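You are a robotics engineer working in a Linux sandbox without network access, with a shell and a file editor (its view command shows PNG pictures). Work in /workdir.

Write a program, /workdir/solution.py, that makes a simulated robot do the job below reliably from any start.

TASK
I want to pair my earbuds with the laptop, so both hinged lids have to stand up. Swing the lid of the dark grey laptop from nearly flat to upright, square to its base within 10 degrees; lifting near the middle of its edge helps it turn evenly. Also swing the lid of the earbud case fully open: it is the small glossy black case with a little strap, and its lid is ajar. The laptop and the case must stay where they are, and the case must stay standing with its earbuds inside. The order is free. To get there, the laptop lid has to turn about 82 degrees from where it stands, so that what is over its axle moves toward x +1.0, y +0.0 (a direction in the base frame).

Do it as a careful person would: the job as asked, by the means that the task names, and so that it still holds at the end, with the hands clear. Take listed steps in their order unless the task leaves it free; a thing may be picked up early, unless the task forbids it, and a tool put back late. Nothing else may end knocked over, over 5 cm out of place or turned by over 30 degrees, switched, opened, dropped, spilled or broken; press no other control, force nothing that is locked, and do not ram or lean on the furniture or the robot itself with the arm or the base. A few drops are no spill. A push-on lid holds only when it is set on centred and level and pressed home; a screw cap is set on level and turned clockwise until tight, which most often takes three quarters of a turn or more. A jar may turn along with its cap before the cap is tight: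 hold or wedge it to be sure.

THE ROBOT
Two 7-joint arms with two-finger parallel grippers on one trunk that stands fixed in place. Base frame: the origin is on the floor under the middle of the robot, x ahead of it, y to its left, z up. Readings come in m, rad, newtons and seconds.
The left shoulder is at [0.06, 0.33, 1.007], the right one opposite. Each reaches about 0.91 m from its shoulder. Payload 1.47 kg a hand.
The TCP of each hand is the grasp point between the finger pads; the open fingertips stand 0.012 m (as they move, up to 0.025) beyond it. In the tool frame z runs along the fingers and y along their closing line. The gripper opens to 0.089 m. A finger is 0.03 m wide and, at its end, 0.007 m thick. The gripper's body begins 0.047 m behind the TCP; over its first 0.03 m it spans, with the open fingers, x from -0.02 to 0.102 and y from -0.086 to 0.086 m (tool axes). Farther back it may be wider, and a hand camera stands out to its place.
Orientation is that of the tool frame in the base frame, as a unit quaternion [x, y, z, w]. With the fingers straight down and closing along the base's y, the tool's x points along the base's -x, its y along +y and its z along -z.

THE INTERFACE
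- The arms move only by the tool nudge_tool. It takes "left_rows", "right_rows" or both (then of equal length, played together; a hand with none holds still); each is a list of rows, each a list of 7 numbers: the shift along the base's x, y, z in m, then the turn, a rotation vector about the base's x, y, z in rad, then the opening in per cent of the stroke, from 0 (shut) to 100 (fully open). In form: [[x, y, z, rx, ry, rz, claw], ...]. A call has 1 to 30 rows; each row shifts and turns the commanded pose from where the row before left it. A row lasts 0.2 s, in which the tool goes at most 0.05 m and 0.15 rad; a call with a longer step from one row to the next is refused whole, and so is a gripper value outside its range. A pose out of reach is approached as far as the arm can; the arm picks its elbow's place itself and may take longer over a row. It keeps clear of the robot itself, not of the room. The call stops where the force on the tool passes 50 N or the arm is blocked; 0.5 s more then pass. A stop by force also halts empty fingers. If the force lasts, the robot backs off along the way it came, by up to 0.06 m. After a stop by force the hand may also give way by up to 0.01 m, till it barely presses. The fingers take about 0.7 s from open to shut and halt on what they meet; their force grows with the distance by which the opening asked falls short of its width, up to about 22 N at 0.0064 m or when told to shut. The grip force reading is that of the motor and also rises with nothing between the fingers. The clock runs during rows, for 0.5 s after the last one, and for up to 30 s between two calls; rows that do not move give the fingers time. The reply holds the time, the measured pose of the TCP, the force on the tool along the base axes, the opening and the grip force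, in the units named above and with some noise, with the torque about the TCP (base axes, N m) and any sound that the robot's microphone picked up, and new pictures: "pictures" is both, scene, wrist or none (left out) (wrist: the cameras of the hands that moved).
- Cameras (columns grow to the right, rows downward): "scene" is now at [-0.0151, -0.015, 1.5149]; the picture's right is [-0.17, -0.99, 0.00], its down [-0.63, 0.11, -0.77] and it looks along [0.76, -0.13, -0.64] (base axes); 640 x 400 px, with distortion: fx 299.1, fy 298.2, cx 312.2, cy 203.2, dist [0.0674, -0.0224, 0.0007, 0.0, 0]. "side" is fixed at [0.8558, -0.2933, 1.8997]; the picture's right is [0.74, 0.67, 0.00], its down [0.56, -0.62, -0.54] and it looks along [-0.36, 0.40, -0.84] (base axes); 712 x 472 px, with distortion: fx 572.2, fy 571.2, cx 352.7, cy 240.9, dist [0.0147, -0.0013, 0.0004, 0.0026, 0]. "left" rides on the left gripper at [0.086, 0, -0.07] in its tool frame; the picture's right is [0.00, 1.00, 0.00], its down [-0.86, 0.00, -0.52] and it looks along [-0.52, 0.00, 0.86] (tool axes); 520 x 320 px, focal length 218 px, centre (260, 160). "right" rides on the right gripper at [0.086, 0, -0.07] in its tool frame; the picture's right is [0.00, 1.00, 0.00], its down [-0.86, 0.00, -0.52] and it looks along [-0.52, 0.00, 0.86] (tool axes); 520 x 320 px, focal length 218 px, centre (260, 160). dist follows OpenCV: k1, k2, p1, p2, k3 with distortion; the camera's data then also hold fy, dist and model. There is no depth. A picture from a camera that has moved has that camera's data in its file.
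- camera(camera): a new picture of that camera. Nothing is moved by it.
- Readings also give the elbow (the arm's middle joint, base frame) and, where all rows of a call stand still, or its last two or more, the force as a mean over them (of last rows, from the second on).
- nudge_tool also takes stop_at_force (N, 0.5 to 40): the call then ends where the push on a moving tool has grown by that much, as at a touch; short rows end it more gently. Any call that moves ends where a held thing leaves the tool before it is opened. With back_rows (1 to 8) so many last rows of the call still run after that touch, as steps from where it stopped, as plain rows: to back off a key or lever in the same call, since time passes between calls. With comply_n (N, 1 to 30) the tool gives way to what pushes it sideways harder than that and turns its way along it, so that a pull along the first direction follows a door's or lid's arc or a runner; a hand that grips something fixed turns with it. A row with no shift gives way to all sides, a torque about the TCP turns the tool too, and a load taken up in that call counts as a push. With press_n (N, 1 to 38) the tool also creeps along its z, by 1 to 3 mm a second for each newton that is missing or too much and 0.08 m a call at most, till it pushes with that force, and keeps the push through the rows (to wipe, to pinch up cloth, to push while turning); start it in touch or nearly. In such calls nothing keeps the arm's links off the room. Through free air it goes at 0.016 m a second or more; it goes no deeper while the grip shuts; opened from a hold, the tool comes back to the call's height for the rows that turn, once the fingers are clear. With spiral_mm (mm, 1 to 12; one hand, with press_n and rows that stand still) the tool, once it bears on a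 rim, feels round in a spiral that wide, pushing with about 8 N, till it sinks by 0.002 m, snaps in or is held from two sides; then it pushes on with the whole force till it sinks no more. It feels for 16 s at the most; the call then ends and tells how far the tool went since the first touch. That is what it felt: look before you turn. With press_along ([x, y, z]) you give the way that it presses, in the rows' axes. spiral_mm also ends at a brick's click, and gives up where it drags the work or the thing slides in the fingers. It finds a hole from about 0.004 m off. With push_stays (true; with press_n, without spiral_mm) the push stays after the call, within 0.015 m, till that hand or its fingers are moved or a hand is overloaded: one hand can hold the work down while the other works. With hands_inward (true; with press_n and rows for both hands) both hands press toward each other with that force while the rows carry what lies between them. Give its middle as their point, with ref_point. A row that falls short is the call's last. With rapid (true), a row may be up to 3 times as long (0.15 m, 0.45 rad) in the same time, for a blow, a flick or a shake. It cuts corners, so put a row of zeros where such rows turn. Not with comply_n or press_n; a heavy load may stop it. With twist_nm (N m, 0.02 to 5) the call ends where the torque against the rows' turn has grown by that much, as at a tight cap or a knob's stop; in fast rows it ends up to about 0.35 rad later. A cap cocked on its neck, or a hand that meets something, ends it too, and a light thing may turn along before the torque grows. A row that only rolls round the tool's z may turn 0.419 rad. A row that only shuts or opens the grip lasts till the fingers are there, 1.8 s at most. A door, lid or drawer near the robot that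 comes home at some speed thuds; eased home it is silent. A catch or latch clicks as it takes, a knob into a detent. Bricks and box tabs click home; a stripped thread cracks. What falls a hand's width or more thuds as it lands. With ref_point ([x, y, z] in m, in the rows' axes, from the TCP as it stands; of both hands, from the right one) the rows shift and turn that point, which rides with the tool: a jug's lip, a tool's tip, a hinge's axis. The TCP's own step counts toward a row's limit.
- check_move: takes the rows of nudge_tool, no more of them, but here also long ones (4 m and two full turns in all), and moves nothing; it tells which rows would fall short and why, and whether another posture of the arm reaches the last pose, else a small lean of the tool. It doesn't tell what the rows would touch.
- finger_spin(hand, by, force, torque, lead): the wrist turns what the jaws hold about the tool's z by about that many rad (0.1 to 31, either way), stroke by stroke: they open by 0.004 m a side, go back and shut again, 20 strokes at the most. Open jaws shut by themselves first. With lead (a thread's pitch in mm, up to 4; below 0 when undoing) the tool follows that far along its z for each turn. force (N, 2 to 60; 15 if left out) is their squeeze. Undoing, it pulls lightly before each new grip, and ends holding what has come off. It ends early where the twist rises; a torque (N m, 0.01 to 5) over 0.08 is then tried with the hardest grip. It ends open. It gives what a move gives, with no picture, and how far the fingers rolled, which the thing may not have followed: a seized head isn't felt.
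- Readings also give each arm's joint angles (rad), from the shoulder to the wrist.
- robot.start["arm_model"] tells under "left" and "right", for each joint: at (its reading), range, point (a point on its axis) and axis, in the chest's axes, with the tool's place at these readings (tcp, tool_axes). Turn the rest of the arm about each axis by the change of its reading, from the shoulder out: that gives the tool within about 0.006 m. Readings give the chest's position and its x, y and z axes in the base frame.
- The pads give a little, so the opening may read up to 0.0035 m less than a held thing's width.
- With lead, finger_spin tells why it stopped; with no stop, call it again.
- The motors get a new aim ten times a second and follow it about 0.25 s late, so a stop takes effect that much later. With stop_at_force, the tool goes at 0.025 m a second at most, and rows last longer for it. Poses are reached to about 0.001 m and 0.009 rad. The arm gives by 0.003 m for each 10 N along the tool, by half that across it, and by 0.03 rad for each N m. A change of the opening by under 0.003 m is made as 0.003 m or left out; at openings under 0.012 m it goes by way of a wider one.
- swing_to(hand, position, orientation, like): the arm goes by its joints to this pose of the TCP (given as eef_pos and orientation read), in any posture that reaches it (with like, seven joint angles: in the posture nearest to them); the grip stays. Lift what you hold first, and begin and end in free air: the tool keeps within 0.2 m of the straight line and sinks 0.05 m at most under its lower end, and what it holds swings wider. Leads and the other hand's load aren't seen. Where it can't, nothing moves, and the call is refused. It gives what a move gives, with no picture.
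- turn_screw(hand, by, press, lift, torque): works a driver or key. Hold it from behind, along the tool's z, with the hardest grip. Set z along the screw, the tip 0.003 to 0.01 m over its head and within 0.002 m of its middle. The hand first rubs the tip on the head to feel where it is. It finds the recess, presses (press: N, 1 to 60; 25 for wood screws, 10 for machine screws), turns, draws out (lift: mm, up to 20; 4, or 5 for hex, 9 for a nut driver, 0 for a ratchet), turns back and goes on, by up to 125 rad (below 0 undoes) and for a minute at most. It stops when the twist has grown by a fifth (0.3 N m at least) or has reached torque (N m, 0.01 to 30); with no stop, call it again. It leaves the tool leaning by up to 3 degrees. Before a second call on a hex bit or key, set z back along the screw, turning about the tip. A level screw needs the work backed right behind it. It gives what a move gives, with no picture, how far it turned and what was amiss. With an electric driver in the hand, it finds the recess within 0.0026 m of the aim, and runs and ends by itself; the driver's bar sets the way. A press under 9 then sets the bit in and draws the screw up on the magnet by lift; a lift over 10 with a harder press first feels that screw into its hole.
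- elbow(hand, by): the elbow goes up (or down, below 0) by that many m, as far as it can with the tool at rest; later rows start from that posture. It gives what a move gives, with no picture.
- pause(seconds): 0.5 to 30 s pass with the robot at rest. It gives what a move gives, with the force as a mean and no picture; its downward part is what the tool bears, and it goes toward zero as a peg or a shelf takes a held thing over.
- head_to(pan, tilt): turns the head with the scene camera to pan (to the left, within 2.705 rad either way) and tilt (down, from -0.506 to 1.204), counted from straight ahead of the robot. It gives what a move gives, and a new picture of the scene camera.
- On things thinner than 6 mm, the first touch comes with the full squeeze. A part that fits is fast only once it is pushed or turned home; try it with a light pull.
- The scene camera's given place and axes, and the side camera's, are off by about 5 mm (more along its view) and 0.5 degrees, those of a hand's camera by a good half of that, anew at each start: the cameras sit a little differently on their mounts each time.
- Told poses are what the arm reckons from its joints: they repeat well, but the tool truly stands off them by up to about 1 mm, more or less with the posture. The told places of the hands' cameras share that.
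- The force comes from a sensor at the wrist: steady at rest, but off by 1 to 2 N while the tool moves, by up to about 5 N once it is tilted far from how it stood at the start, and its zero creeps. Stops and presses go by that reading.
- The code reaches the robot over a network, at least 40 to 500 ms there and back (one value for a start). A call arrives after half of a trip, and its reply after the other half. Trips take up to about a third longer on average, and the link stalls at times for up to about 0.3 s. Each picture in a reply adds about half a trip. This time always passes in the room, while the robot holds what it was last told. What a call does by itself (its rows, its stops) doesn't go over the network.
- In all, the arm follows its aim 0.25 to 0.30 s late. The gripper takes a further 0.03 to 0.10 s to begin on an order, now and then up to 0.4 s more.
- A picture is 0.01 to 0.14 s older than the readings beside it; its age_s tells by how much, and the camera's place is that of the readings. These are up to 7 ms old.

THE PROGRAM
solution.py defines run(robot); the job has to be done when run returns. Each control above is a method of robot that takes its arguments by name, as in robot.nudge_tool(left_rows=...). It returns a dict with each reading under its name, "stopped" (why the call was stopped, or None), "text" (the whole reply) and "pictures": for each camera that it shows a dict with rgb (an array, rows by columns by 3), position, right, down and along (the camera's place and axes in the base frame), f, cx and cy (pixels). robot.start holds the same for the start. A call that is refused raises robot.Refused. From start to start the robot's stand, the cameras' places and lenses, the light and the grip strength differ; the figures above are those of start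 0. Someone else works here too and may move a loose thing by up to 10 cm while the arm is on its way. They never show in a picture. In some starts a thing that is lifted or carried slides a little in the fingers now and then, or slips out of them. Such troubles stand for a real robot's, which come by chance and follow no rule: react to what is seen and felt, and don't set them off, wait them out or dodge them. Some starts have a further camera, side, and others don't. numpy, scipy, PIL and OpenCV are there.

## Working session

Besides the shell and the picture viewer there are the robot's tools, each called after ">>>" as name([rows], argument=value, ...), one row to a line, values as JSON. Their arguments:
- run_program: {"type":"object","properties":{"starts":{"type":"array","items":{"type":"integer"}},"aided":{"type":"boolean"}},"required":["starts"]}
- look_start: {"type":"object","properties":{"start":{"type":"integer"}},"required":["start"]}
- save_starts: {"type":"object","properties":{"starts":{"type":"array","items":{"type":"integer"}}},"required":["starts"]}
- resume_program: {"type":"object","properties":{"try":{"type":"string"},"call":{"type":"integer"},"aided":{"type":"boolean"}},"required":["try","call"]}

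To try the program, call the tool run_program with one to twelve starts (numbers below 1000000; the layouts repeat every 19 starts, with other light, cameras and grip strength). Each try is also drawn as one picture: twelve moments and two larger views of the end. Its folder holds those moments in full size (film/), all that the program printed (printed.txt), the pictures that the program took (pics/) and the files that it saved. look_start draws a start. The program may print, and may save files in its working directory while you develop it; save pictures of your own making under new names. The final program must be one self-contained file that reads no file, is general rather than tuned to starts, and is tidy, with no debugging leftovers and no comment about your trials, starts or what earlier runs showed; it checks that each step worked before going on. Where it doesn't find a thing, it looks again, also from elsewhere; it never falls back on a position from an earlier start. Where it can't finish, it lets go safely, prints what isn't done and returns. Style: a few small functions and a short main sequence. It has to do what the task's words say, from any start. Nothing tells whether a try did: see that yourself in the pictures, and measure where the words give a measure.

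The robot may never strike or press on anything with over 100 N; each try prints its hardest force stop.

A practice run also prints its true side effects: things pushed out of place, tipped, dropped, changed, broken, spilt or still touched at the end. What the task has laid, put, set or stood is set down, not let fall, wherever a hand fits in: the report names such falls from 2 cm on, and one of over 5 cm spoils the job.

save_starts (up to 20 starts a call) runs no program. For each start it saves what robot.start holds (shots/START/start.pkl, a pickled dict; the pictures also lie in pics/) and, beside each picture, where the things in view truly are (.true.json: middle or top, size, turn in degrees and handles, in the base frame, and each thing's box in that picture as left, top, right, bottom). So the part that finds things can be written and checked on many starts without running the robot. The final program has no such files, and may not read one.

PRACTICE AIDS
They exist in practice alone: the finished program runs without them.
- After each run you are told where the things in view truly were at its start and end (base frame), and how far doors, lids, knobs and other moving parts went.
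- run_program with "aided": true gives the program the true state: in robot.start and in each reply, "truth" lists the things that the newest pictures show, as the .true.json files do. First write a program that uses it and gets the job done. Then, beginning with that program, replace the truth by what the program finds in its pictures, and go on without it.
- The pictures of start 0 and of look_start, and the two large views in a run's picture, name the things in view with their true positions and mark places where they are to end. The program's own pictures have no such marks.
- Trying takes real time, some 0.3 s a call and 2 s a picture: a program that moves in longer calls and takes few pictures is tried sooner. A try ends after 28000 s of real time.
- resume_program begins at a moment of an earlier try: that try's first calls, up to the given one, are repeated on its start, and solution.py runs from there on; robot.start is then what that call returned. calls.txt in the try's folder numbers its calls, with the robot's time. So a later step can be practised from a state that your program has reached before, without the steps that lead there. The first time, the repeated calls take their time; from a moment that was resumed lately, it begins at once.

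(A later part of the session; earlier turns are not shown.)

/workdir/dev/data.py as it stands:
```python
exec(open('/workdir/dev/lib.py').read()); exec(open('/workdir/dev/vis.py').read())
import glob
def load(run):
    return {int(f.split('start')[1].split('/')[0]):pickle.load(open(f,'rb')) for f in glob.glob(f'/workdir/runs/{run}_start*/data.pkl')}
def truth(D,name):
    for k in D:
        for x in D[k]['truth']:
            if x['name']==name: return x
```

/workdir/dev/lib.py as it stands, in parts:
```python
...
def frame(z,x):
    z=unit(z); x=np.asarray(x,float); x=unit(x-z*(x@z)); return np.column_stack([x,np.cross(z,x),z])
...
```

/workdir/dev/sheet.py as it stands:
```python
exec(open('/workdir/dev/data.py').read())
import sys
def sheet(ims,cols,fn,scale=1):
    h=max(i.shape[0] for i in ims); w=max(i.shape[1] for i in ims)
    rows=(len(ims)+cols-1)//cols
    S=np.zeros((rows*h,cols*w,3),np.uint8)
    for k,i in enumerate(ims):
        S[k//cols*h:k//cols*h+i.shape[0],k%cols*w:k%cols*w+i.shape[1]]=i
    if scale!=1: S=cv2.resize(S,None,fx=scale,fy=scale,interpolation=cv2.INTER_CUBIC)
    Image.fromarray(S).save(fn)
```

Create /workdir/solution.py:
```python
"""Stands up the lid of the laptop, then swings the lid of the earbud case fully open.

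Both things are found by fitting a model to the pictures of the hand cameras. A model is a list
of cues: pairs of points on the thing, of which the first looks lighter (or warmer in colour)
than the second. A thing's pose is [x, y, z, yaw, lean, pitch, lid], in m and degrees. Its frame
lies in the middle of its hinge, with x to its back, y along the hinge and z up. A hand's frame
lies at the TCP, with x along the fingers and z toward the camera.
"""
from collections import namedtuple

import cv2
import numpy as np
from scipy.ndimage import gaussian_filter, maximum_filter
from scipy.spatial.transform import Rotation

TOOL = Rotation.from_matrix([[0, 0, 1], [0, -1, 0], [1, 0, 0]])  # the tool's axes in the hand's frame
CAMERA = (-0.07, 0, 0.086)
SHUT_TIP = (0.0245, 0, 0.015)  # upper edge of the shut fingertips
ELBOW_UP = [0.1, -0.4, 0, 2.3, 0, 0.3, 0]
ELBOW_UP_ROLLED = [0.45, 0.1, 0, 2.1, 0, -0.2, -1.57]
# Where the left camera looks over the desk from (x, y, z, the hand's yaw and pitch); the right one mirrors it.
STATIONS = [(0.37, 0.25, 1.36, -20, 23), (0.40, 0.20, 1.40, -8, 27), (0.34, 0.32, 1.38, -22, 21),
            (0.44, 0.28, 1.38, -25, 25)]
UPRIGHT, UPRIGHT_SLACK = 90, 6
CASE_OPEN = 88

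Cue = namedtuple("Cue", "layer on_lid contrast weight pairs")


class Trouble(Exception):
    """A step did not work."""


# ---------------------------------------------------------------- models (in mm)

def cue(layer, on_lid, contrast, weight, *pairs):
    return Cue(layer, on_lid, contrast, weight, np.concatenate(pairs, axis=1) / 1000)


def edge(start, end, to_light, count=8):
    points = np.linspace(start, end, count)
    return np.array([points + to_light, points - to_light])


def streak(start, end, across, count=8):
    points = np.linspace(start, end, count)
    return np.concatenate([[points, points + across], [points, points - across]], axis=1)


def speck(point, *across):
    return np.concatenate([streak(point, point, step, 1) for step in across], axis=1)


def panel(near, far, half):
    """The border of a dark rectangle, from near to far in front of the hinge."""
    sides = [edge((-near - 10, s * half, 0), (10 - far, s * half, 0), (0, 4 * s, 0)) for s in (1, -1)]
    ends = [edge((-x, 10 - half, 0), (-x, half - 10, 0), (out, 0, 0)) for x, out in ((near, 4), (far, -4))]
    return np.concatenate(sides + ends, axis=1)


def oval(centre, deep, wide, to_light, angles=range(8, 180, 15), roundness=1.0):
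    """The border of an oval, at these angles to either side of its front."""
    t = np.radians([sign * angle for angle in angles for sign in (1, -1)])
    shape = np.column_stack([-np.cos(t), np.sin(t), 0 * t])
    shape = np.sign(shape) * np.abs(shape) ** roundness
    return np.array([centre + shape * (deep + gap, wide + gap, 0) for gap in (to_light, -to_light)])


FINGER_SCREWS = [cue("light", False, 0.32, 1, *[oval((-27, y, 21), r, r, gap) for y in (9, -9)
                                                for r, gap in ((4.05, 0.55), (2.95, -0.55))])]

BASE_FRONT = [cue("warm", False, 0.12, 1, edge((-248, -160, -12), (-248, 160, -12), (5, 0, 0))),
              cue("light", False, 0.15, 1, streak((-245.3, -160, -1), (-245.3, 160, -1), (3, 0, 3)))]
LID_FRONT = cue("light", True, 0.15, 1, streak((-244.5, -160, 3.6), (-244.5, 160, 3.6), (3, 0, 3)))
LID_OUTLINE = cue("warm", True, 0.12, 2, edge((4, -160, 5), (4, 160, 5), (-5, 0, 0)),
                  *[edge((-15, s * 180, 3), (-230, s * 180, 3), (0, -4 * s, 0)) for s in (1, -1)])
LOGO = cue("light", True, 0.3, 1, oval((-106, 17.5, 6), 15.5, 15.5, 3.5, range(15, 180, 30)))
TRACKPAD = cue("light", False, 0.3, 1, panel(157, 225, 60))
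KEYS = cue("warm", False, 0.2, 1, panel(27, 135, 145))
SCREEN = cue("warm", True, 0.6, 3, panel(15, 227, 166))
LAPTOP_LOW = BASE_FRONT + [LID_FRONT, LID_OUTLINE, LOGO]
LAPTOP_RAISED = BASE_FRONT + [TRACKPAD, KEYS, SCREEN]
LAPTOP_GAP = BASE_FRONT + [LID_FRONT, TRACKPAD]

EAR_TIPS = [cue("light", False, 0.5, 0.5, speck((-13, y, 5.3), (0, 4, 0), (6, 0, 0))) for y in (6, -2.6)]
CASE_RIM = cue("light", False, 0.5, 3, oval((-11.6, 0, 0.9), 10.7, 27.5, 1.3, (2, 5, 35, 45, 55, 65, 75, 85), 0.53))
CASE_LAMP = cue("light", False, 0.2, 1, speck((-24.4, 0, -11), (0, 2.5, 0), (0, 0, 3)))
BUD_LETTERS = cue("light", False, 0.5, 1, *[speck((-19.5, y, 2.3), (0, 3, 0), (2, 0, 2)) for y in (14.8, -11.5)])
CASE_LIP = cue("light", True, 0.2, 1, streak((-25, -9, 2), (-25, 9, 2), (0, 0, 2), 5))
CASE_LID_EDGE = cue("light", True, 0.5, 1, *[edge((-23.7, s * 20, 0.5), (-22, s * 25, 0.5), (0, 0, 1.3), 3)
                                             for s in (1, -1)])
CASE_LID_HOLLOW = cue("light", True, 0.3, 1, oval((-11.6, 0, 0), 10.7, 27, 1.3, range(4, 80, 10), 0.53))
CASE = [CASE_RIM, CASE_LAMP, BUD_LETTERS, CASE_LIP, CASE_LID_EDGE, CASE_LID_HOLLOW] + EAR_TIPS


# ---------------------------------------------------------------- seeing

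def turn(axes, *degrees):
    return Rotation.from_euler(axes, degrees if len(axes) > 1 else degrees[0], degrees=True)


def frame_of(pose):
    return turn("ZXY", *pose[3:6])


class View:
    """A picture of a hand camera that can be read at points in the base frame."""

    def __init__(self, picture):
        self.origin = np.array(picture["position"], float)
        self.axes = np.array([picture[name] for name in ("right", "down", "along")], float)
        self.focal, self.centre = picture["f"], np.array([picture["cx"], picture["cy"]]) - 0.5
        self.rgb, self.blurred = np.float32(picture["rgb"]), {}

    def sample(self, layer, blur, points):
        if blur not in self.blurred:
            logs = np.log(cv2.GaussianBlur(self.rgb, (0, 0), blur) + 8)
            self.blurred[blur] = {"light": logs.mean(axis=2), "warm": logs[..., 0] - logs[..., 2]}
        local = (points - self.origin) @ self.axes.T
        pixels = self.centre + self.focal * local[..., :2] / np.maximum(local[..., 2:], 1e-3)
        return cv2.remap(self.blurred[blur][layer], np.float32(pixels), None, cv2.INTER_LINEAR, borderValue=np.nan)


def match(views, cues, poses, blur=0.8):
    """How well the views show the cues at each of the poses: 1 at best, about 0 by chance."""
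    poses = np.atleast_2d(poses)
    body = Rotation.from_euler("ZXY", poses[:, 3:6], degrees=True)
    axes = [part.inv().as_matrix() for part in (body, body * Rotation.from_euler("y", poses[:, 6:], degrees=True))]
    scores = []
    for c in cues:
        light, dark = (poses[:, None, :3] + points @ axes[c.on_lid] for points in c.pairs)
        steps = np.array([view.sample(c.layer, blur, light) - view.sample(c.layer, blur, dark) for view in views])
        scores.append(np.nan_to_num(np.tanh(steps * blur / c.contrast)).mean(axis=(0, 2)))
    return np.average(scores, axis=0, weights=[c.weight for c in cues])


def fit(views, cues, guess, reach, blur=2.0, samples=30000):
    """The best pose within reach of the guess and its match, by a search from blurred to sharp."""
    rng, guess, reach = np.random.default_rng(0), np.array(guess, float), np.array(reach, float)
    poses = guess + reach * rng.uniform(-1, 1, (samples, 7))
    for k in range(26):
        scores = match(views, cues, poses, max(round(blur * 0.9 ** k, 1), 0.8))
        best = poses[np.argsort(-scores)[:max(20, int(samples / 60 * 0.75 ** k))]]
        parents, a, b = best[rng.integers(len(best), size=(3, max(400, 8 * len(best))))]
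        noise = reach * rng.normal(size=parents.shape) * 0.08 * 0.85 ** k
        children = parents + noise + (a - b) * rng.uniform(size=(len(parents), 1)) ** 2
        poses = np.vstack([best, np.clip(children, guess - reach, guess + reach)])
    return best[0], scores.max()


def find_laptop(views):
    """The laptop's pose, with its lid nearly flat, part of the way up or raised."""
    fits = [fit(views, cues, (0.8, 0, 0.92, 0, 0, 0, lid), (0.2, 0.3, 0.12, 25, 0, 0, span), blur=4)
            for cues, lid, span in ((LAPTOP_LOW, 8, 0), (LAPTOP_LOW, 30, 18), (LAPTOP_RAISED, 75, 35))]
    laptop, score = max(fits, key=lambda found: found[1])
    if score < 0.3:
        raise Trouble("the laptop is not to be seen")
    return laptop


def case_candidates(views, laptop):
    """Places of small things that stand alone beside or before the laptop, the most case-like first."""
    back, side = np.mgrid[-0.34:0.03:0.005, -0.6:0.6:0.005]
    places = laptop[:3] + np.dstack([back, side, 0 * back + 0.028]) @ frame_of(laptop).inv().as_matrix()
    details = [np.abs(view.sample("light", 0.8, places) - view.sample("light", 4, places)) for view in views]
    busy = np.nan_to_num(np.fmin.reduce([gaussian_filter(np.nan_to_num(d), 2.5) + 0 * d for d in details]))
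    ring = np.abs(np.hypot(*np.mgrid[-14:15, -14:15]) - 13) < 0.5
    alone = busy / (cv2.filter2D(busy, -1, ring / ring.sum()) + 0.03)
    peaks = (alone == maximum_filter(alone, 15)) & (alone > 1) & ((np.abs(side) > 0.2) | (back < -0.27))
    rated = [(lone * fit(views, CASE, (*place, 0, 0, 0, 30), (0.03, 0.03, 0.01, 35, 22, 0, 0), 1.5, 6000)[1] ** 2, place)
             for lone, place in sorted(zip(alone[peaks], places[peaks]), key=lambda pair: -pair[0])[:8]]
    return [place for _, place in sorted(rated, key=lambda pair: -pair[0])]


# ---------------------------------------------------------------- moving

def holding(point, at, hand):
    """The hand pose (position, rotation) that puts this point of the hand at that place."""
    return at - hand.apply(point), hand


class Arm:
    def __init__(self, robot, name):
        self.robot, self.name, self.side = robot, name, 1 if name == "left" else -1
        self.shoulder = np.array([0.06, 0.33 * self.side, 1.007])
        self.claw, self.mount_errors = 100, []
        self.read(robot.start)

    def read(self, reply):
        self.position = np.array(reply[f"{self.name}_eef_pos"])
        self.hand = Rotation.from_quat(reply[f"{self.name}_orientation"]) * TOOL.inv()
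        return reply

    def bearing(self, place):
        return np.degrees(np.arctan2(*(place - self.shoulder)[1::-1]))

    def rows(self, poses, step, twist):
        rows, (position, hand) = [], (self.position, self.hand)
        for goal, goal_hand in poses:
            shift, swivel = goal - position, (goal_hand * hand.inv()).as_rotvec()
            count = int(max(np.linalg.norm(shift) / step, np.linalg.norm(swivel) / twist)) + 1
            rows += [[*(shift / count).tolist(), *(swivel / count).tolist(), self.claw]] * count
            position, hand = goal, goal_hand
        return rows

    def move(self, *poses, step=0.04, twist=0.12, **options):
        """Goes through the poses in straight lines, and checks that the hand has arrived."""
        rows = self.rows(poses, step, twist)
        for first in range(0, len(rows), 30):
            reply = self.read(self.robot.nudge_tool(**{f"{self.name}_rows": rows[first:first + 30]}, **options))
            if reply["stopped"] or "out of reach" in reply["text"]:
                raise Trouble(f"the {self.name} hand was stopped: {reply['stopped'] or 'out of reach'}")
        if np.linalg.norm(self.position - poses[-1][0]) > 0.006:
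            raise Trouble(f"the {self.name} hand has not arrived")

    def swing(self, pose, like):
        """Goes to a pose in free air by the joints, into a known posture."""
        reply = self.read(self.robot.swing_to(hand=self.name, position=pose[0].tolist(), like=like,
                                              orientation=(pose[1] * TOOL).as_quat().tolist()))
        if reply["stopped"]:
            raise Trouble(f"the {self.name} arm was stopped: {reply['stopped']}")

    def grip(self, claw):
        if claw != self.claw:
            self.claw = claw
            self.move((self.position, self.hand))

    def withdraw(self, height):
        """Draws the fingers back toward the robot and then up, if they are below this height."""
        if self.position[2] < height:
            back = self.position - turn("z", self.bearing(self.position)).apply((0.09, 0, 0))
            self.move((back, self.hand), (np.array([*back[:2], height]), self.hand), step=0.02)

    def look(self):
        """A view of the hand's camera. The screws of the shut fingers show how the camera really sits."""
        self.read(self.robot.pause(seconds=0.5))
        view = View(self.robot.camera(camera=self.name)["pictures"][self.name])
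        if self.claw == 0:
            told = [*self.position, *self.hand.as_euler("ZXY", degrees=True), 0]
            seen, score = fit([view], FINGER_SCREWS, told, [0.014] * 3 + [0] * 4, blur=1.2)
            if score > 0.4:
                self.mount_errors.append(self.hand.inv().apply(seen[:3] - self.position))
        if self.mount_errors:
            view.origin -= self.hand.apply(np.median(self.mount_errors, axis=0))
        return view


def survey(arms, attempt):
    """Both cameras' views over the desk; each attempt looks from another place."""
    x, y, z, yaw, pitch = STATIONS[attempt % len(STATIONS)]
    for arm in arms:
        arm.swing(holding(CAMERA, np.array([x, y * arm.side, z]), turn("ZY", yaw * arm.side, pitch)), ELBOW_UP)
        arm.grip(0)
    return [arm.look() for arm in arms]


def nearest(arms, place):
    return min(arms, key=lambda arm: np.linalg.norm(place[:3] - arm.shoulder))


# ---------------------------------------------------------------- the laptop

def under_lid(arm, laptop, angle, radius=0.226):
    """The open hand's pose with the pad of its lower finger under the middle of the lid's edge."""
    tip = laptop[:3] + (frame_of(laptop) * turn("y", angle)).apply((-radius, 0, 0))
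    pitch = np.interp(angle, (10, 90), (30, 8))
    slew = np.degrees(np.arctan(np.tan(np.radians(arm.bearing(tip) - laptop[3])) * np.cos(np.radians(pitch))))
    hand = turn("ZYZ", laptop[3], pitch, slew) * turn("x", 90 * arm.side)
    return holding((0.012, -0.0445 * arm.side, -0.015), tip, hand)


def lift_laptop_lid(arm, laptop, views):
    """Slides one finger under the lid's edge and carries the lid along its arc."""
    entry = max(laptop[6] / 2, laptop[6] - 5)
    before, hand = under_lid(arm, laptop, entry, 0.276)
    arm.swing((before + (-0.02, 0, 0.135), hand), ELBOW_UP_ROLLED)
    arm.grip(100)
    arm.move((before + (0, 0, 0.006), hand))
    near = arm.look()
    laptop, _ = fit(views + [near], LAPTOP_LOW + [TRACKPAD], laptop, (0.008, 0.008, 0.008, 2, 0, 0, 2), samples=4000)
    print("near", laptop.round(4), match([near], LAPTOP_GAP, laptop))
    if match([near], LAPTOP_GAP, laptop)[0] < 0.25:
        raise Trouble("the laptop is no longer where it was seen")
    entry = max(laptop[6] / 2, laptop[6] - 5)
    arm.move(under_lid(arm, laptop, entry, 0.276), under_lid(arm, laptop, entry), step=0.005, stop_at_force=4)
    arm.move(*[under_lid(arm, laptop, angle) for angle in np.linspace(entry, UPRIGHT, 18)[1:]], step=0.012)
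    arm.move((arm.position - frame_of(laptop).apply((0.15, 0, 0)), arm.hand))


def open_laptop(arms, attempt):
    """One attempt at the laptop; ends with the lid measured upright."""
    views = survey(arms, attempt)
    laptop = find_laptop(views)
    print("laptop", laptop.round(4))
    if laptop[6] < UPRIGHT - UPRIGHT_SLACK:
        lift_laptop_lid(nearest(arms, laptop), laptop, views)
        laptop = find_laptop(survey(arms, attempt))
    if abs(laptop[6] - UPRIGHT) > UPRIGHT_SLACK:
        raise Trouble(f"it stands at {laptop[6]:.0f} degrees")
    return laptop[6]


# ---------------------------------------------------------------- the earbud case

def at_case(case, back, up, pitch):
    """The shut hand's pose with the upper edge of its fingertips at this place in the case's frame."""
    return holding(SHUT_TIP, case[:3] + frame_of(case).apply((back, 0, up)), frame_of(case) * turn("y", pitch))


def inspect_case(arm, place):
    """Looks at a place from the left and the right; gives the case's pose, or None, and the views."""
    yaw = arm.bearing(place)
    poses = [holding(CAMERA, place - turn("ZY", yaw + aside, 54).apply((0.22, 0, 0)), turn("ZY", yaw, 52))
             for aside in (30, -30)]
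    arm.swing((poses[0][0] + (0, 0, 0.07), poses[0][1]), ELBOW_UP)
    views = []
    for pose in poses:
        arm.move(pose)
        views.append(arm.look())
    case, score = fit(views, CASE, (*place, 0, 0, 0, 60), (0.03, 0.03, 0.012, 40, 25, 0, 45), blur=3)
    print("inspect", case.round(4), score)
    return (case if score > 0.4 else None), views


def swing_case_lid(arm, case, views):
    """Puts the fingertips' edge into the gap under the lid and sweeps the lid round to its stop."""
    arm.move(at_case(case, -0.06, 0.03, 52), at_case(case, -0.055, 0.015, 52), stop_at_force=8)
    near = arm.look()
    case, _ = fit(views + [near] * 2, CASE, case, (0.004, 0.004, 0.004, 4, 4, 0, 8), blur=1.2, samples=4000)
    print("near", case.round(4), match([near], CASE, case))
    if match([near], CASE, case)[0] < 0.4:
        raise Trouble("the case is no longer where it was seen")
    radius = 0.0185
    arc = [at_case(case, -radius * np.cos(np.radians(angle)), radius * np.sin(np.radians(angle)), np.clip(angle, 52, 72))
           for angle in (23, *range(30, 96, 5))]
    arm.move(at_case(case, -0.03, 0.008, 52), arc[0], step=0.003)
    arm.move(*arc[1:], at_case(case, 0.007, radius, 72), step=0.002, twist=0.05)
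    arm.move(at_case(case, -0.004, radius, 72), step=0.001)
    arm.move(at_case(case, -0.025, 0.045, 65), at_case(case, -0.05, 0.08, 60), step=0.01)


def open_case(arms, attempt):
    """One attempt at the earbud case; ends with the lid measured fully open."""
    views = survey(arms, attempt)
    for place in case_candidates(views, find_laptop(views))[:2]:
        arm = nearest(arms, place)
        case, views = inspect_case(arm, place)
        if case is not None:
            break
        arm.withdraw(place[2] + 0.2)
    else:
        raise Trouble("the case is not to be seen")
    if case[6] < CASE_OPEN:
        swing_case_lid(arm, case, views)
        case, views = inspect_case(arm, case[:3])
    if case is None or case[6] < CASE_OPEN:
        raise Trouble("it is not seen standing fully open")
    print("tips", [match(views, [tip], case) for tip in EAR_TIPS])
    if min(match(views, [tip], case)[0] for tip in EAR_TIPS) < 0.2:
        print("An earbud is not to be seen in its place in the case.")
    arm.withdraw(case[2] + 0.2)
    return case[6]


# ---------------------------------------------------------------- the job

def run(robot):
    arms = [Arm(robot, "left"), Arm(robot, "right")]
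    for name, job in (("laptop's lid", open_laptop), ("earbud case's lid", open_case)):
        for attempt in range(len(STATIONS)):
            try:
                print(f"The {name} stands at {job(arms, attempt):.0f} degrees.")
                break
            except (Trouble, robot.Refused) as trouble:
                print(f"The {name}: {trouble}.")
                for arm in arms:
                    arm.withdraw(1.2)
        else:
            print(f"Not done: the {name} is not open.")
```

```text
Existing file was successfully overwritten at /workdir/solution.py
```

>>> run_program(starts=[0,1,2])

```text
start 0: the program ran to its end; ended at 113 s after 52 calls; force stops 0; side effects: none; picture: runs/013_start0/film.png
truly, at the start (base frame, m): laptop lid middle [0.732, -0.05, 0.965], turned to 8.3 degrees (shut 0.0, open 125.0); earbud case lid middle [0.706, 0.289, 0.99], turned to 29.9 degrees (shut 0.0, open 95.0)
truly, at the end (base frame, m): laptop lid middle [0.853, -0.05, 1.068], turned to 89.4 degrees (shut 0.0, open 125.0); earbud case lid middle [0.726, 0.287, 0.986], turned to 95.0 degrees (shut 0.0, open 95.0); left earbud middle [0.701, 0.293, 0.963], turned -87.0 degrees; right earbud middle [0.701, 0.271, 0.969], turned -88.0 degrees; earbud case middle [0.7, 0.27, 0.948], turned -91.0 degrees; left control key middle [0.58, -0.303, 0.948], slid to -0.0 (shut 0.0, open 0.002); function key middle [0.58, -0.327, 0.948], slid to -0.0 (shut 0.0, open 0.002); left shift key middle [0.6, -0.311, 0.949], slid to -0.0 (shut 0.0, open 0.002); left alt key middle [0.58, -0.351, 0.948], slid to -0.0 (shut 0.0, open 0.002); z key middle [0.6, -0.342, 0.949], slid to -0.0 (shut 0.0, open 0.002); caps lock key middle [0.621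, -0.307, 0.95], slid to -0.0 (shut 0.0, open 0.002); x key middle [0.6, -0.361, 0.949], slid to -0.0 (shut 0.0, open 0.002); a key middle [0.621, -0.333, 0.95], slid to -0.0 (shut 0.0, open 0.002); c key middle [0.6, -0.379, 0.949], slid to -0.0 (shut 0.0, open 0.002); s key middle [0.621, -0.351, 0.95], slid to -0.0 (shut 0.0, open 0.002); tab key middle [0.642, -0.304, 0.952], slid to -0.0 (shut 0.0, open 0.002)
truly, parts that move: laptop lid turns from 0 (shut) to 125 (open) degrees: 8.3 at the start, 8.3 to 89.4 on the way, 89.4 at the end; earbud case lid turns from 0 (shut) to 95 (open) degrees: 29.9 at the start, 29.7 to 95 on the way, 95 at the end; left control key slides from 0 (shut) to 2 (open) mm: -0 at the start, -0 to -0 on the way, -0 at the end; function key slides from 0 (shut) to 2 (open) mm: -0 at the start, -0 to -0 on the way, -0 at the end; left shift key slides from 0 (shut) to 2 (open) mm: -0 at the start, -0 to -0 on the way, -0 at the end; left alt key slides from 0 (shut) to 2 (open) mm: -0 at the start, -0 to -0 on the way, -0 at the end; z key slides from 0 (shut) to 2 (open) mm: -0 at the start, -0 to -0 on the way, -0 at the end; caps lock key slides from 0 (shut) to 2 (open) mm: -0 at the start, -0 to -0 on the way, -0 at the end
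laptop [ 0.8517 -0.0512  0.9454 -0.247   0.      0.      8.    ]
near [ 0.8515 -0.0505  0.9445 -0.3239  0.      0.      8.3999] [0.5546284]
The laptop's lid stands at 89 degrees.
inspect [  0.7113   0.2822   0.9722  -0.5482 -16.7194   0.      32.9514] 0.6035490168465508
near [  0.7115   0.2823   0.9718  -0.2014 -16.6137   0.      33.2946] [0.58411366]
inspect [  0.7116   0.2821   0.9738  -1.6551 -17.0891   0.      92.766 ] 0.8290267090002695
tips [array([0.9084816]), array([0.97248441])]
The earbud case's lid stands at 93 degrees.

start 1: the program ran to its end; ended at 125 s after 52 calls; force stops 0; side effects: none; picture: runs/013_start1/film.png
truly, at the start (base frame, m): laptop lid middle [0.632, -0.1, 0.965], turned to 8.3 degrees (shut 0.0, open 125.0); earbud case lid middle [0.606, 0.239, 0.99], turned to 29.9 degrees (shut 0.0, open 95.0)
truly, at the end (base frame, m): laptop lid middle [0.752, -0.1, 1.068], turned to 88.8 degrees (shut 0.0, open 125.0); earbud case lid middle [0.626, 0.237, 0.986], turned to 95.0 degrees (shut 0.0, open 95.0); left earbud middle [0.601, 0.243, 0.963], turned -87.0 degrees; right earbud middle [0.601, 0.221, 0.969], turned -88.0 degrees; earbud case middle [0.6, 0.22, 0.948], turned -91.0 degrees; left control key middle [0.48, -0.353, 0.948], slid to -0.0 (shut 0.0, open 0.002); left shift key middle [0.5, -0.361, 0.949], slid to -0.0 (shut 0.0, open 0.002); function key middle [0.48, -0.377, 0.948], slid to -0.0 (shut 0.0, open 0.002); caps lock key middle [0.521, -0.357, 0.95], slid to -0.0 (shut 0.0, open 0.002); tab key middle [0.542, -0.354, 0.952], slid to -0.0 (shut 0.0, open 0.002); left alt key middle [0.48, -0.401, 0.948], slid to -0.0 (shut 0.0, open 0.002); z key middle [0.5, -0.392,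 0.949], slid to -0.0 (shut 0.0, open 0.002); a key middle [0.521, -0.383, 0.95], slid to -0.0 (shut 0.0, open 0.002); backtick key middle [0.563, -0.349, 0.953], slid to -0.0 (shut 0.0, open 0.002); q key middle [0.542, -0.377, 0.952], slid to -0.0 (shut 0.0, open 0.002); x key middle [0.5, -0.411, 0.949], slid to -0.0 (shut 0.0, open 0.002)
truly, parts that move: laptop lid turns from 0 (shut) to 125 (open) degrees: 8.3 at the start, 8.3 to 88.8 on the way, 88.8 at the end; earbud case lid turns from 0 (shut) to 95 (open) degrees: 29.9 at the start, 29.7 to 95 on the way, 95 at the end; left control key slides from 0 (shut) to 2 (open) mm: -0 at the start, -0 to -0 on the way, -0 at the end; left shift key slides from 0 (shut) to 2 (open) mm: -0 at the start, -0 to -0 on the way, -0 at the end; function key slides from 0 (shut) to 2 (open) mm: -0 at the start, -0 to -0 on the way, -0 at the end; caps lock key slides from 0 (shut) to 2 (open) mm: -0 at the start, -0 to -0 on the way, -0 at the end; tab key slides from 0 (shut) to 2 (open) mm: -0 at the start, -0 to -0 on the way, -0 at the end; left alt key slides from 0 (shut) to 2 (open) mm: -0 at the start, -0 to -0 on the way, -0 at the end
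laptop [ 0.7482 -0.099   0.9418 -0.9218  0.      0.      8.    ]
near [ 0.7479 -0.0986  0.9443 -0.7542  0.      0.      8.2523] [0.4599988]
The laptop's lid stands at 89 degrees.
inspect [  0.612    0.2312   0.9738  -3.5823 -18.5362   0.      55.2532] 0.5828624698850844
near [  0.6121   0.2316   0.9736  -0.8907 -16.3676   0.      58.1642] [0.49682287]
inspect [  0.6117   0.2321   0.9753  -0.7541 -15.8092   0.      92.2742] 0.774423748254776
tips [array([0.84070981]), array([0.95870054])]
The earbud case's lid stands at 92 degrees.

start 2: the program ran to its end; ended at 112 s after 52 calls; force stops 0; side effects: none; picture: runs/013_start2/film.png
truly, at the start (base frame, m): laptop lid middle [0.682, -0.1, 0.965], turned to 8.3 degrees (shut 0.0, open 125.0); earbud case lid middle [0.656, 0.239, 0.99], turned to 29.9 degrees (shut 0.0, open 95.0)
truly, at the end (base frame, m): laptop lid middle [0.803, -0.1, 1.068], turned to 89.3 degrees (shut 0.0, open 125.0); earbud case lid middle [0.676, 0.237, 0.986], turned to 95.0 degrees (shut 0.0, open 95.0); left earbud middle [0.651, 0.243, 0.963], turned -86.0 degrees; right earbud middle [0.651, 0.221, 0.969], turned -88.0 degrees; earbud case middle [0.65, 0.22, 0.948], turned -91.0 degrees; left control key middle [0.53, -0.353, 0.948], slid to -0.0 (shut 0.0, open 0.002); function key middle [0.53, -0.377, 0.948], slid to -0.0 (shut 0.0, open 0.002); left shift key middle [0.55, -0.361, 0.949], slid to -0.0 (shut 0.0, open 0.002); caps lock key middle [0.571, -0.357, 0.95], slid to -0.0 (shut 0.0, open 0.002); left alt key middle [0.53, -0.401, 0.948], slid to -0.0 (shut 0.0, open 0.002); z key middle [0.55, -0.392, 0.949], slid to -0.0 (shut 0.0, open 0.002); tab key middle [0.592, -0.354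, 0.952], slid to -0.0 (shut 0.0, open 0.002); a key middle [0.571, -0.383, 0.95], slid to -0.0 (shut 0.0, open 0.002); x key middle [0.55, -0.411, 0.949], slid to -0.0 (shut 0.0, open 0.002); q key middle [0.592, -0.377, 0.952], slid to -0.0 (shut 0.0, open 0.002); s key middle [0.571, -0.401, 0.95], slid to -0.0 (shut 0.0, open 0.002)
truly, parts that move: laptop lid turns from 0 (shut) to 125 (open) degrees: 8.3 at the start, 8.3 to 89.3 on the way, 89.3 at the end; earbud case lid turns from 0 (shut) to 95 (open) degrees: 29.9 at the start, 29.8 to 95 on the way, 95 at the end; left control key slides from 0 (shut) to 2 (open) mm: -0 at the start, -0 to -0 on the way, -0 at the end; function key slides from 0 (shut) to 2 (open) mm: -0 at the start, -0 to -0 on the way, -0 at the end; left shift key slides from 0 (shut) to 2 (open) mm: -0 at the start, -0 to -0 on the way, -0 at the end; caps lock key slides from 0 (shut) to 2 (open) mm: -0 at the start, -0 to -0 on the way, -0 at the end; left alt key slides from 0 (shut) to 2 (open) mm: -0 at the start, -0 to -0 on the way, -0 at the end; z key slides from 0 (shut) to 2 (open) mm: -0 at the start, -0 to -0 on the way, -0 at the end
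laptop [ 0.799  -0.1026  0.9479  0.0506  0.      0.      8.    ]
near [ 0.8004 -0.1003  0.9434  0.0347  0.      0.      8.6825] [0.54665331]
The laptop's lid stands at 90 degrees.
inspect [  0.6605   0.2327   0.972    0.3247 -15.2539   0.      35.1467] 0.5940339664618174
near [  0.6609   0.2328   0.9721   0.8688 -14.6044   0.      33.8444] [0.65226949]
inspect [  0.6609   0.2328   0.9734  -0.3349 -16.0558   0.      92.0023] 0.847521122958925
tips [array([0.90222728]), array([0.95653486])]
The earbud case's lid stands at 92 degrees.
```

View /workdir/runs/013_start1/film.png

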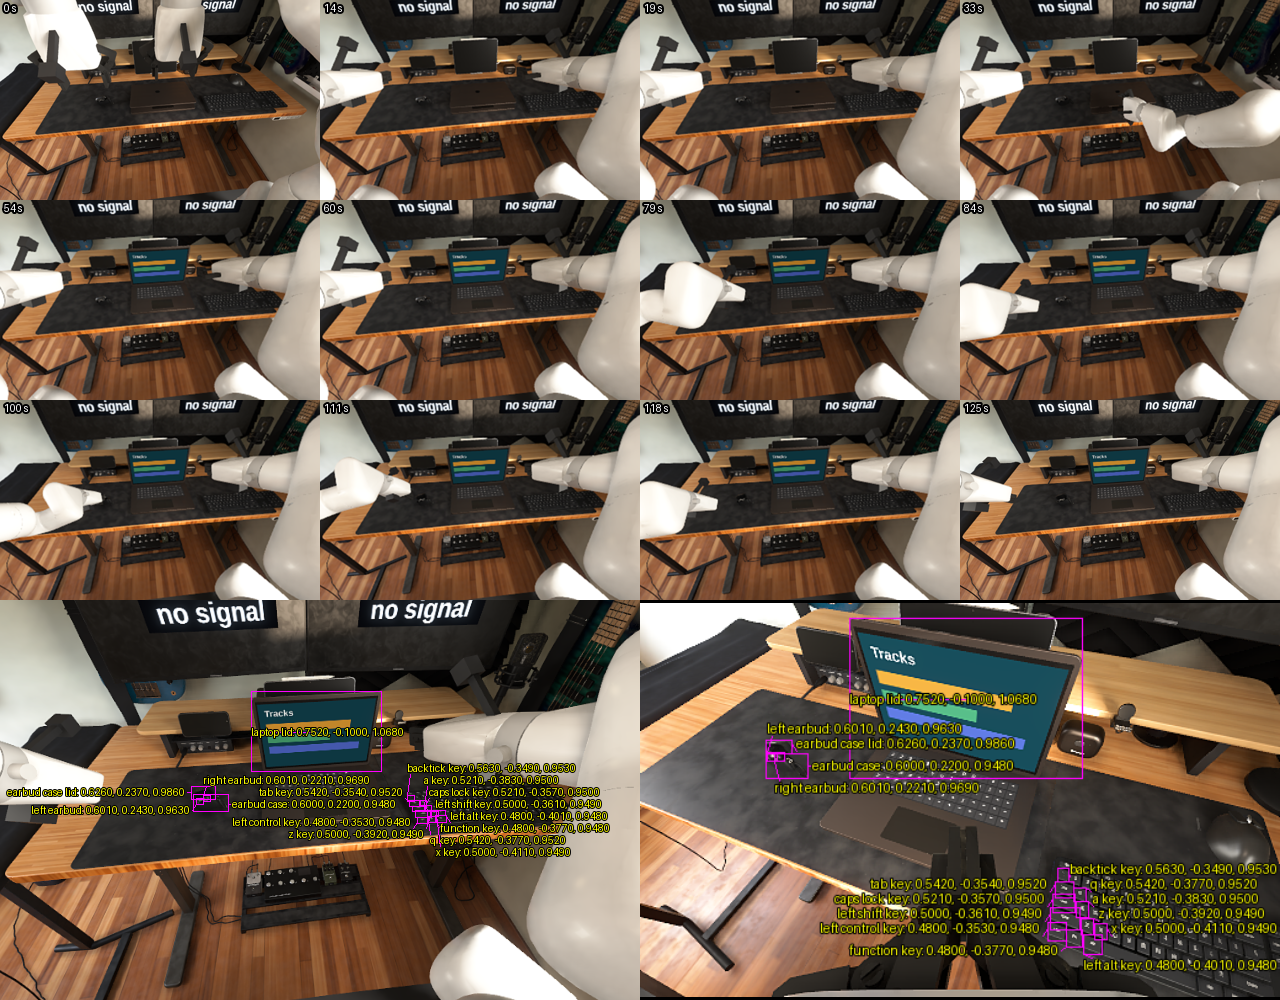

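```bash
cd /workdir; cp solution.py dev/v1.py; ls runs/013_start1 runs/013_start1/pics; cat runs/013_start1/calls.txt | cut -c1-150; cat runs/013_start1/pics/$(ls runs/013_start1/pics | grep json | tail -1); python -c "
exec(open('dev/sheet.py').read())
fs=sorted(f for f in glob.glob('runs/013_start1/pics/*.png') if '000_' not in f)
sheet([np.array(Image.open(f).convert('RGB')) for f in fs],3,'pics/s.png')
"
```

```text
runs/013_start1:
calls.txt
film
film.png
pics
printed.txt
solution.py

runs/013_start1/pics:
000_left.json
000_left.png
000_right.json
000_right.png
000_scene.json
000_scene.png
000_side.json
000_side.png
008_left.json
008_left.png
011_right.json
011_right.png
017_right.json
017_right.png
029_left.json
029_left.png
032_right.json
032_right.png
037_left.json
037_left.png
039_right.json
039_right.png
044_left.json
044_left.png
048_left.json
048_left.png
052_left.json
052_left.png
063_left.json
063_left.png
067_left.json
067_left.png
1 5.8 s swing_to
2 7.5 s nudge_tool
3 13.8 s swing_to
4 15.5 s nudge_tool
5 16.9 s pause
6 17.3 s camera
7 19.4 s pause
8 19.7 s camera
9 27.7 s swing_to
10 29.6 s nudge_tool
11 31.3 s nudge_tool
12 32.7 s pause
13 33.1 s camera
14 37.0 s nudge_tool
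15 44.1 s nudge_tool
16 45.8 s nudge_tool
17 47.5 s nudge_tool
18 48.6 s swing_to
19 54.1 s swing_to
20 55.8 s nudge_tool
21 57.2 s pause
22 57.5 s camera
23 59.6 s pause
24 60.0 s camera
25 64.4 s swing_to
26 65.6 s swing_to
27 67.0 s pause
28 67.4 s camera
29 69.5 s pause
30 70.0 s camera
31 78.7 s swing_to
32 80.0 s nudge_tool
33 81.5 s pause
34 81.9 s camera
35 84.4 s nudge_tool
36 85.8 s pause
37 86.2 s camera
38 92.8 s nudge_tool
39 94.2 s pause
40 94.6 s camera
41 99.7 s nudge_tool
42 105.0 s nudge_tool
43 108.3 s nudge_tool
44 111.0 s nudge_tool
45 112.6 s swing_to
46 113.9 s nudge_tool
47 115.3 s pause
48 115.7 s camera
49 118.2 s nudge_tool
50 119.6 s pause
51 120.0 s camera
52 124.9 s nudge_tool
{"position": [0.514, 0.3136, 1.1525], "right": [-0.1756, -0.9844, -0.004], "down": [-0.9775, 0.1749, -0.1179], "along": [0.1168, -0.0168, -0.993], "f": 217.7, "cx": 260.0, "cy": 160.0, "age_s": 0.102}
```

View /workdir/pics/s.png

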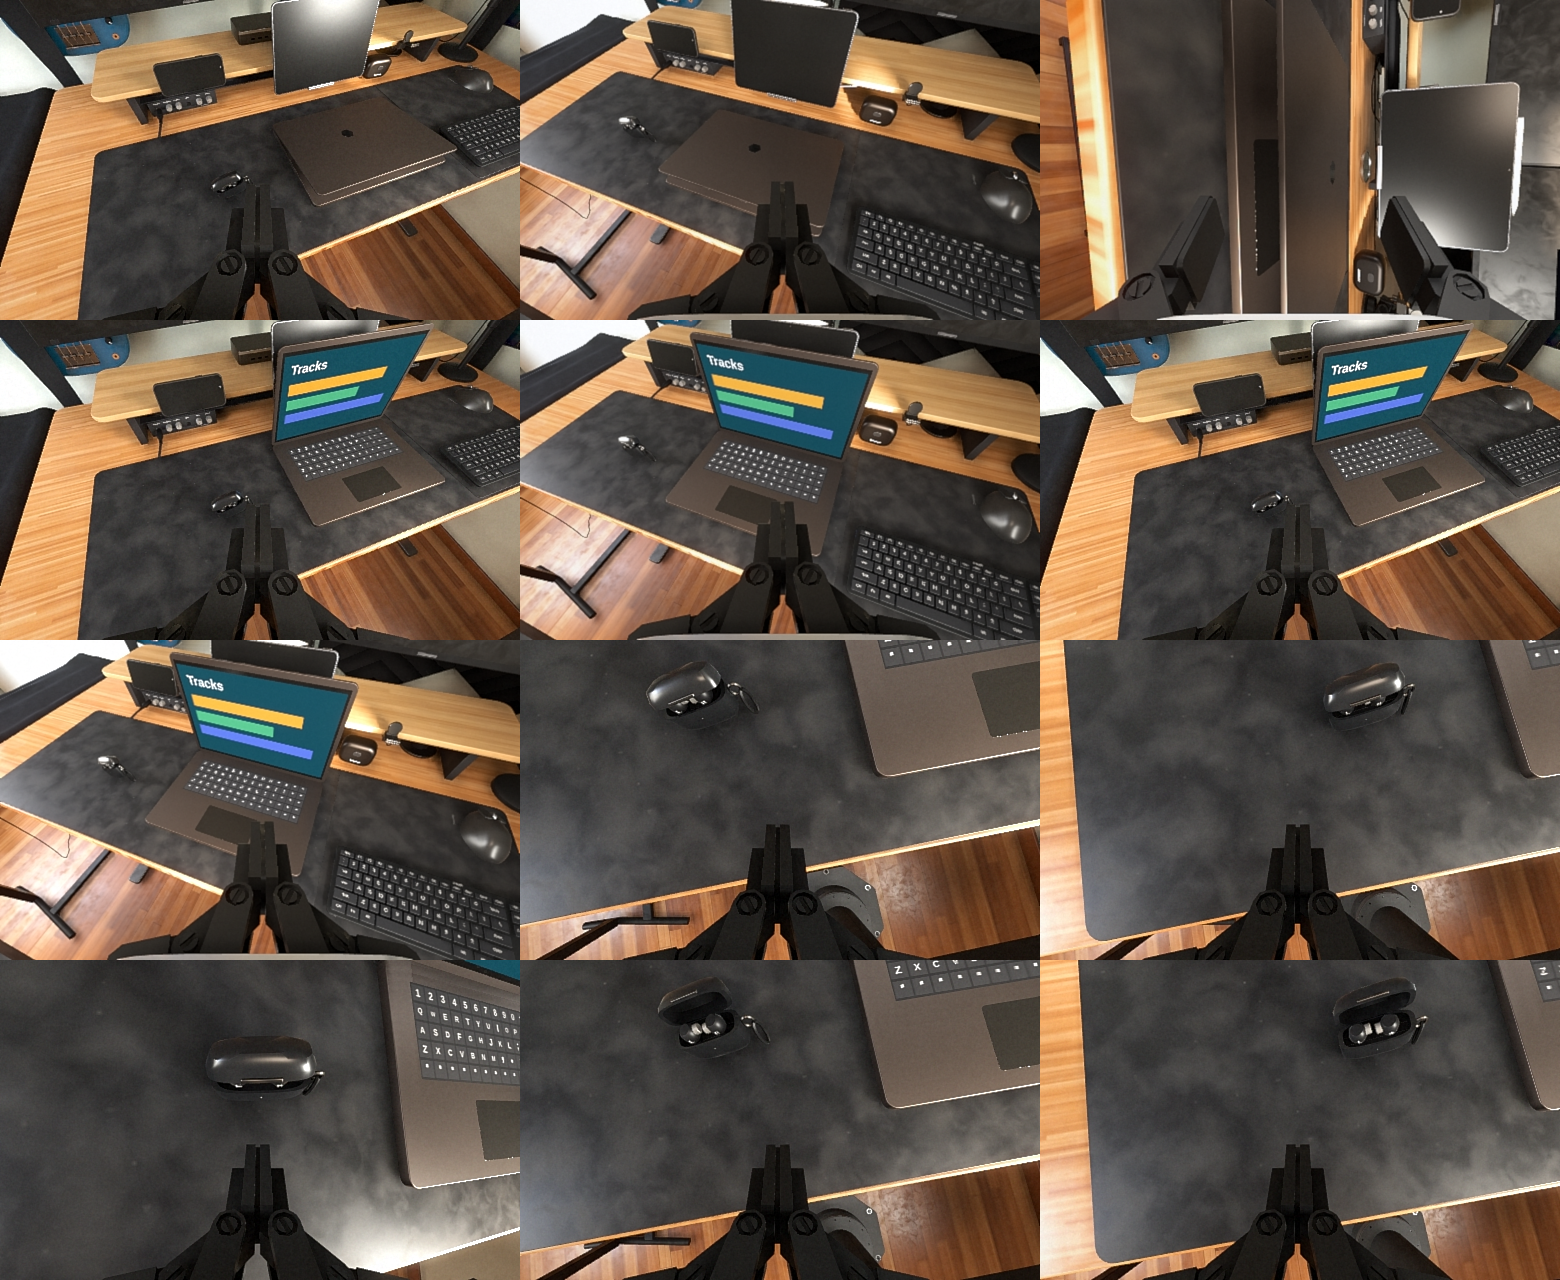

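```bash
cd /workdir; python - <<'E'
s=open('solution.py').read()
def rep(a,b):
    global s
    assert s.count(a)==1,(s.count(a),a)
    s=s.replace(a,b)
rep("""STATIONS = [(0.37, 0.25, 1.36, -20, 23), (0.40, 0.20, 1.40, -8, 27), (0.34, 0.32, 1.38, -22, 21),
            (0.44, 0.28, 1.38, -25, 25)]""","""STATIONS = [(0.34, 0.25, 1.34, -20, 24), (0.37, 0.20, 1.38, -8, 28), (0.33, 0.33, 1.37, -24, 24),
            (0.40, 0.29, 1.36, -30, 27)]""")
rep("""CASE = [CASE_RIM, CASE_LAMP, BUD_LETTERS, CASE_LIP, CASE_LID_EDGE, CASE_LID_HOLLOW] + EAR_TIPS
""","""CASE_AJAR = [CASE_RIM, CASE_LAMP, BUD_LETTERS, CASE_LIP, CASE_LID_EDGE]
CASE_RAISED = [CASE_RIM, CASE_LAMP, BUD_LETTERS, CASE_LIP, CASE_LID_HOLLOW]
""")
rep("fit(views, CASE, (*place, 0, 0, 0, 30)","fit(views, CASE_AJAR, (*place, 0, 0, 0, 30)")
rep('''    def withdraw(self, height):
        """Draws the fingers back toward the robot and then up, if they are below this height."""
        if self.position[2] < height:
            back = self.position - turn("z", self.bearing(self.position)).apply((0.09, 0, 0))
            self.move((back, self.hand), (np.array([*back[:2], height]), self.hand), step=0.02)
''','''    def withdraw(self):
        """Draws the fingers straight out of wherever they are, then lifts them into free air."""
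        back = self.position - self.hand.apply((0.1, 0, 0))
        self.move((back, self.hand), (back + (0, 0, 0.08), self.hand), step=0.015)
''')
rep('''    arm.move((arm.position - frame_of(laptop).apply((0.15, 0, 0)), arm.hand))
''','')
rep('''        lift_laptop_lid(nearest(arms, laptop), laptop, views)
''','''        arm = nearest(arms, laptop)
        try:
            lift_laptop_lid(arm, laptop, views)
        finally:
            arm.withdraw()
''')
i=s.index("def inspect_case"); 
s=s[:i]+'''def inspect_case(arm, place):
    """Looks at a place from the left and the right; gives the case's pose, or None, and the views."""
    yaw = arm.bearing(place)
    poses = [holding(CAMERA, place - turn("ZY", yaw + aside, 54).apply((0.22, 0, 0)), turn("ZY", yaw, 52))
             for aside in (30, -30)]
    arm.swing((poses[0][0] + (0, 0, 0.07), poses[0][1]), ELBOW_UP)
    views = []
    for pose in poses:
        arm.move(pose)
        views.append(arm.look())
    arm.withdraw()
    fits = [fit(views, cues, (*place, 0, 0, 0, lid), (0.03, 0.03, 0.012, 40, 25, 0, span), blur=3)
            for cues, lid, span in ((CASE_AJAR, 30, 10), (CASE_RAISED, 80, 25))]
    print("inspect", [(c.round(4), round(q, 2)) for c, q in fits])
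    case, score = max(fits, key=lambda found: found[1])
    return (case if score > 0.4 else None), views


def swing_case_lid(arm, case, views):
    """Puts the fingertips' edge into the gap under the lid and sweeps the lid round to its stop."""
    arm.move(at_case(case, -0.095, 0.04, 52))
    arm.move(at_case(case, -0.09, 0.004, 52), stop_at_force=8)
    near, cues = arm.look(), CASE_AJAR if case[6] < 50 else CASE_RAISED
    case, _ = fit(views + [near] * 2, cues, case, (0.004, 0.004, 0.004, 4, 4, 0, 5), blur=1.2, samples=4000)
    print("near", case.round(4), match([near], cues, case))
    if match([near], cues, case)[0] < 0.4:
        raise Trouble("the case is no longer where it was seen")
    radius = 0.0185
    arc = [at_case(case, -radius * np.cos(np.radians(angle)), radius * np.sin(np.radians(angle)), np.clip(angle, 52, 72))
           for angle in (23, *range(30, 96, 5))]
    arm.move(at_case(case, -0.03, 0.007, 52), arc[0], step=0.003)
    arm.move(*arc[1:], at_case(case, 0.007, radius, 72), step=0.002, twist=0.05)
    arm.move(at_case(case, -0.004, radius, 72), step=0.001)


def open_case(arms, attempt):
    """One attempt at the earbud case; ends with the lid measured fully open."""
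    views = survey(arms, attempt)
    for place in case_candidates(views, find_laptop(views))[:2]:
        arm = nearest(arms, place)
        case, views = inspect_case(arm, place)
        if case is not None:
            break
    else:
        raise Trouble("the case is not to be seen")
    if case[6] < CASE_OPEN:
        try:
            swing_case_lid(arm, case, views)
        finally:
            arm.withdraw()
        case, views = inspect_case(arm, case[:3])
    if case is None or case[6] < CASE_OPEN:
        raise Trouble("it is not seen standing fully open")
    print("tips", [match(views, [tip], case) for tip in EAR_TIPS])
    if min(match(views, [tip], case)[0] for tip in EAR_TIPS) < 0.2:
        print("An earbud is not to be seen in its place in the case.")
    return case[6]


# ---------------------------------------------------------------- the job

def run(robot):
    arms = [Arm(robot, "left"), Arm(robot, "right")]
    for name, job in (("laptop's lid", open_laptop), ("earbud case's lid", open_case)):
        for attempt in range(len(STATIONS)):
            try:
                print(f"The {name} stands at {job(arms, attempt):.0f} degrees.")
                break
            except (Trouble, robot.Refused) as trouble:
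                print(f"The {name}: {trouble}.")
        else:
            print(f"Not done: the {name} is not open.")
'''
open('solution.py','w').write(s)
E
cp solution.py dev/v2.py
```

```text
(no output)
```

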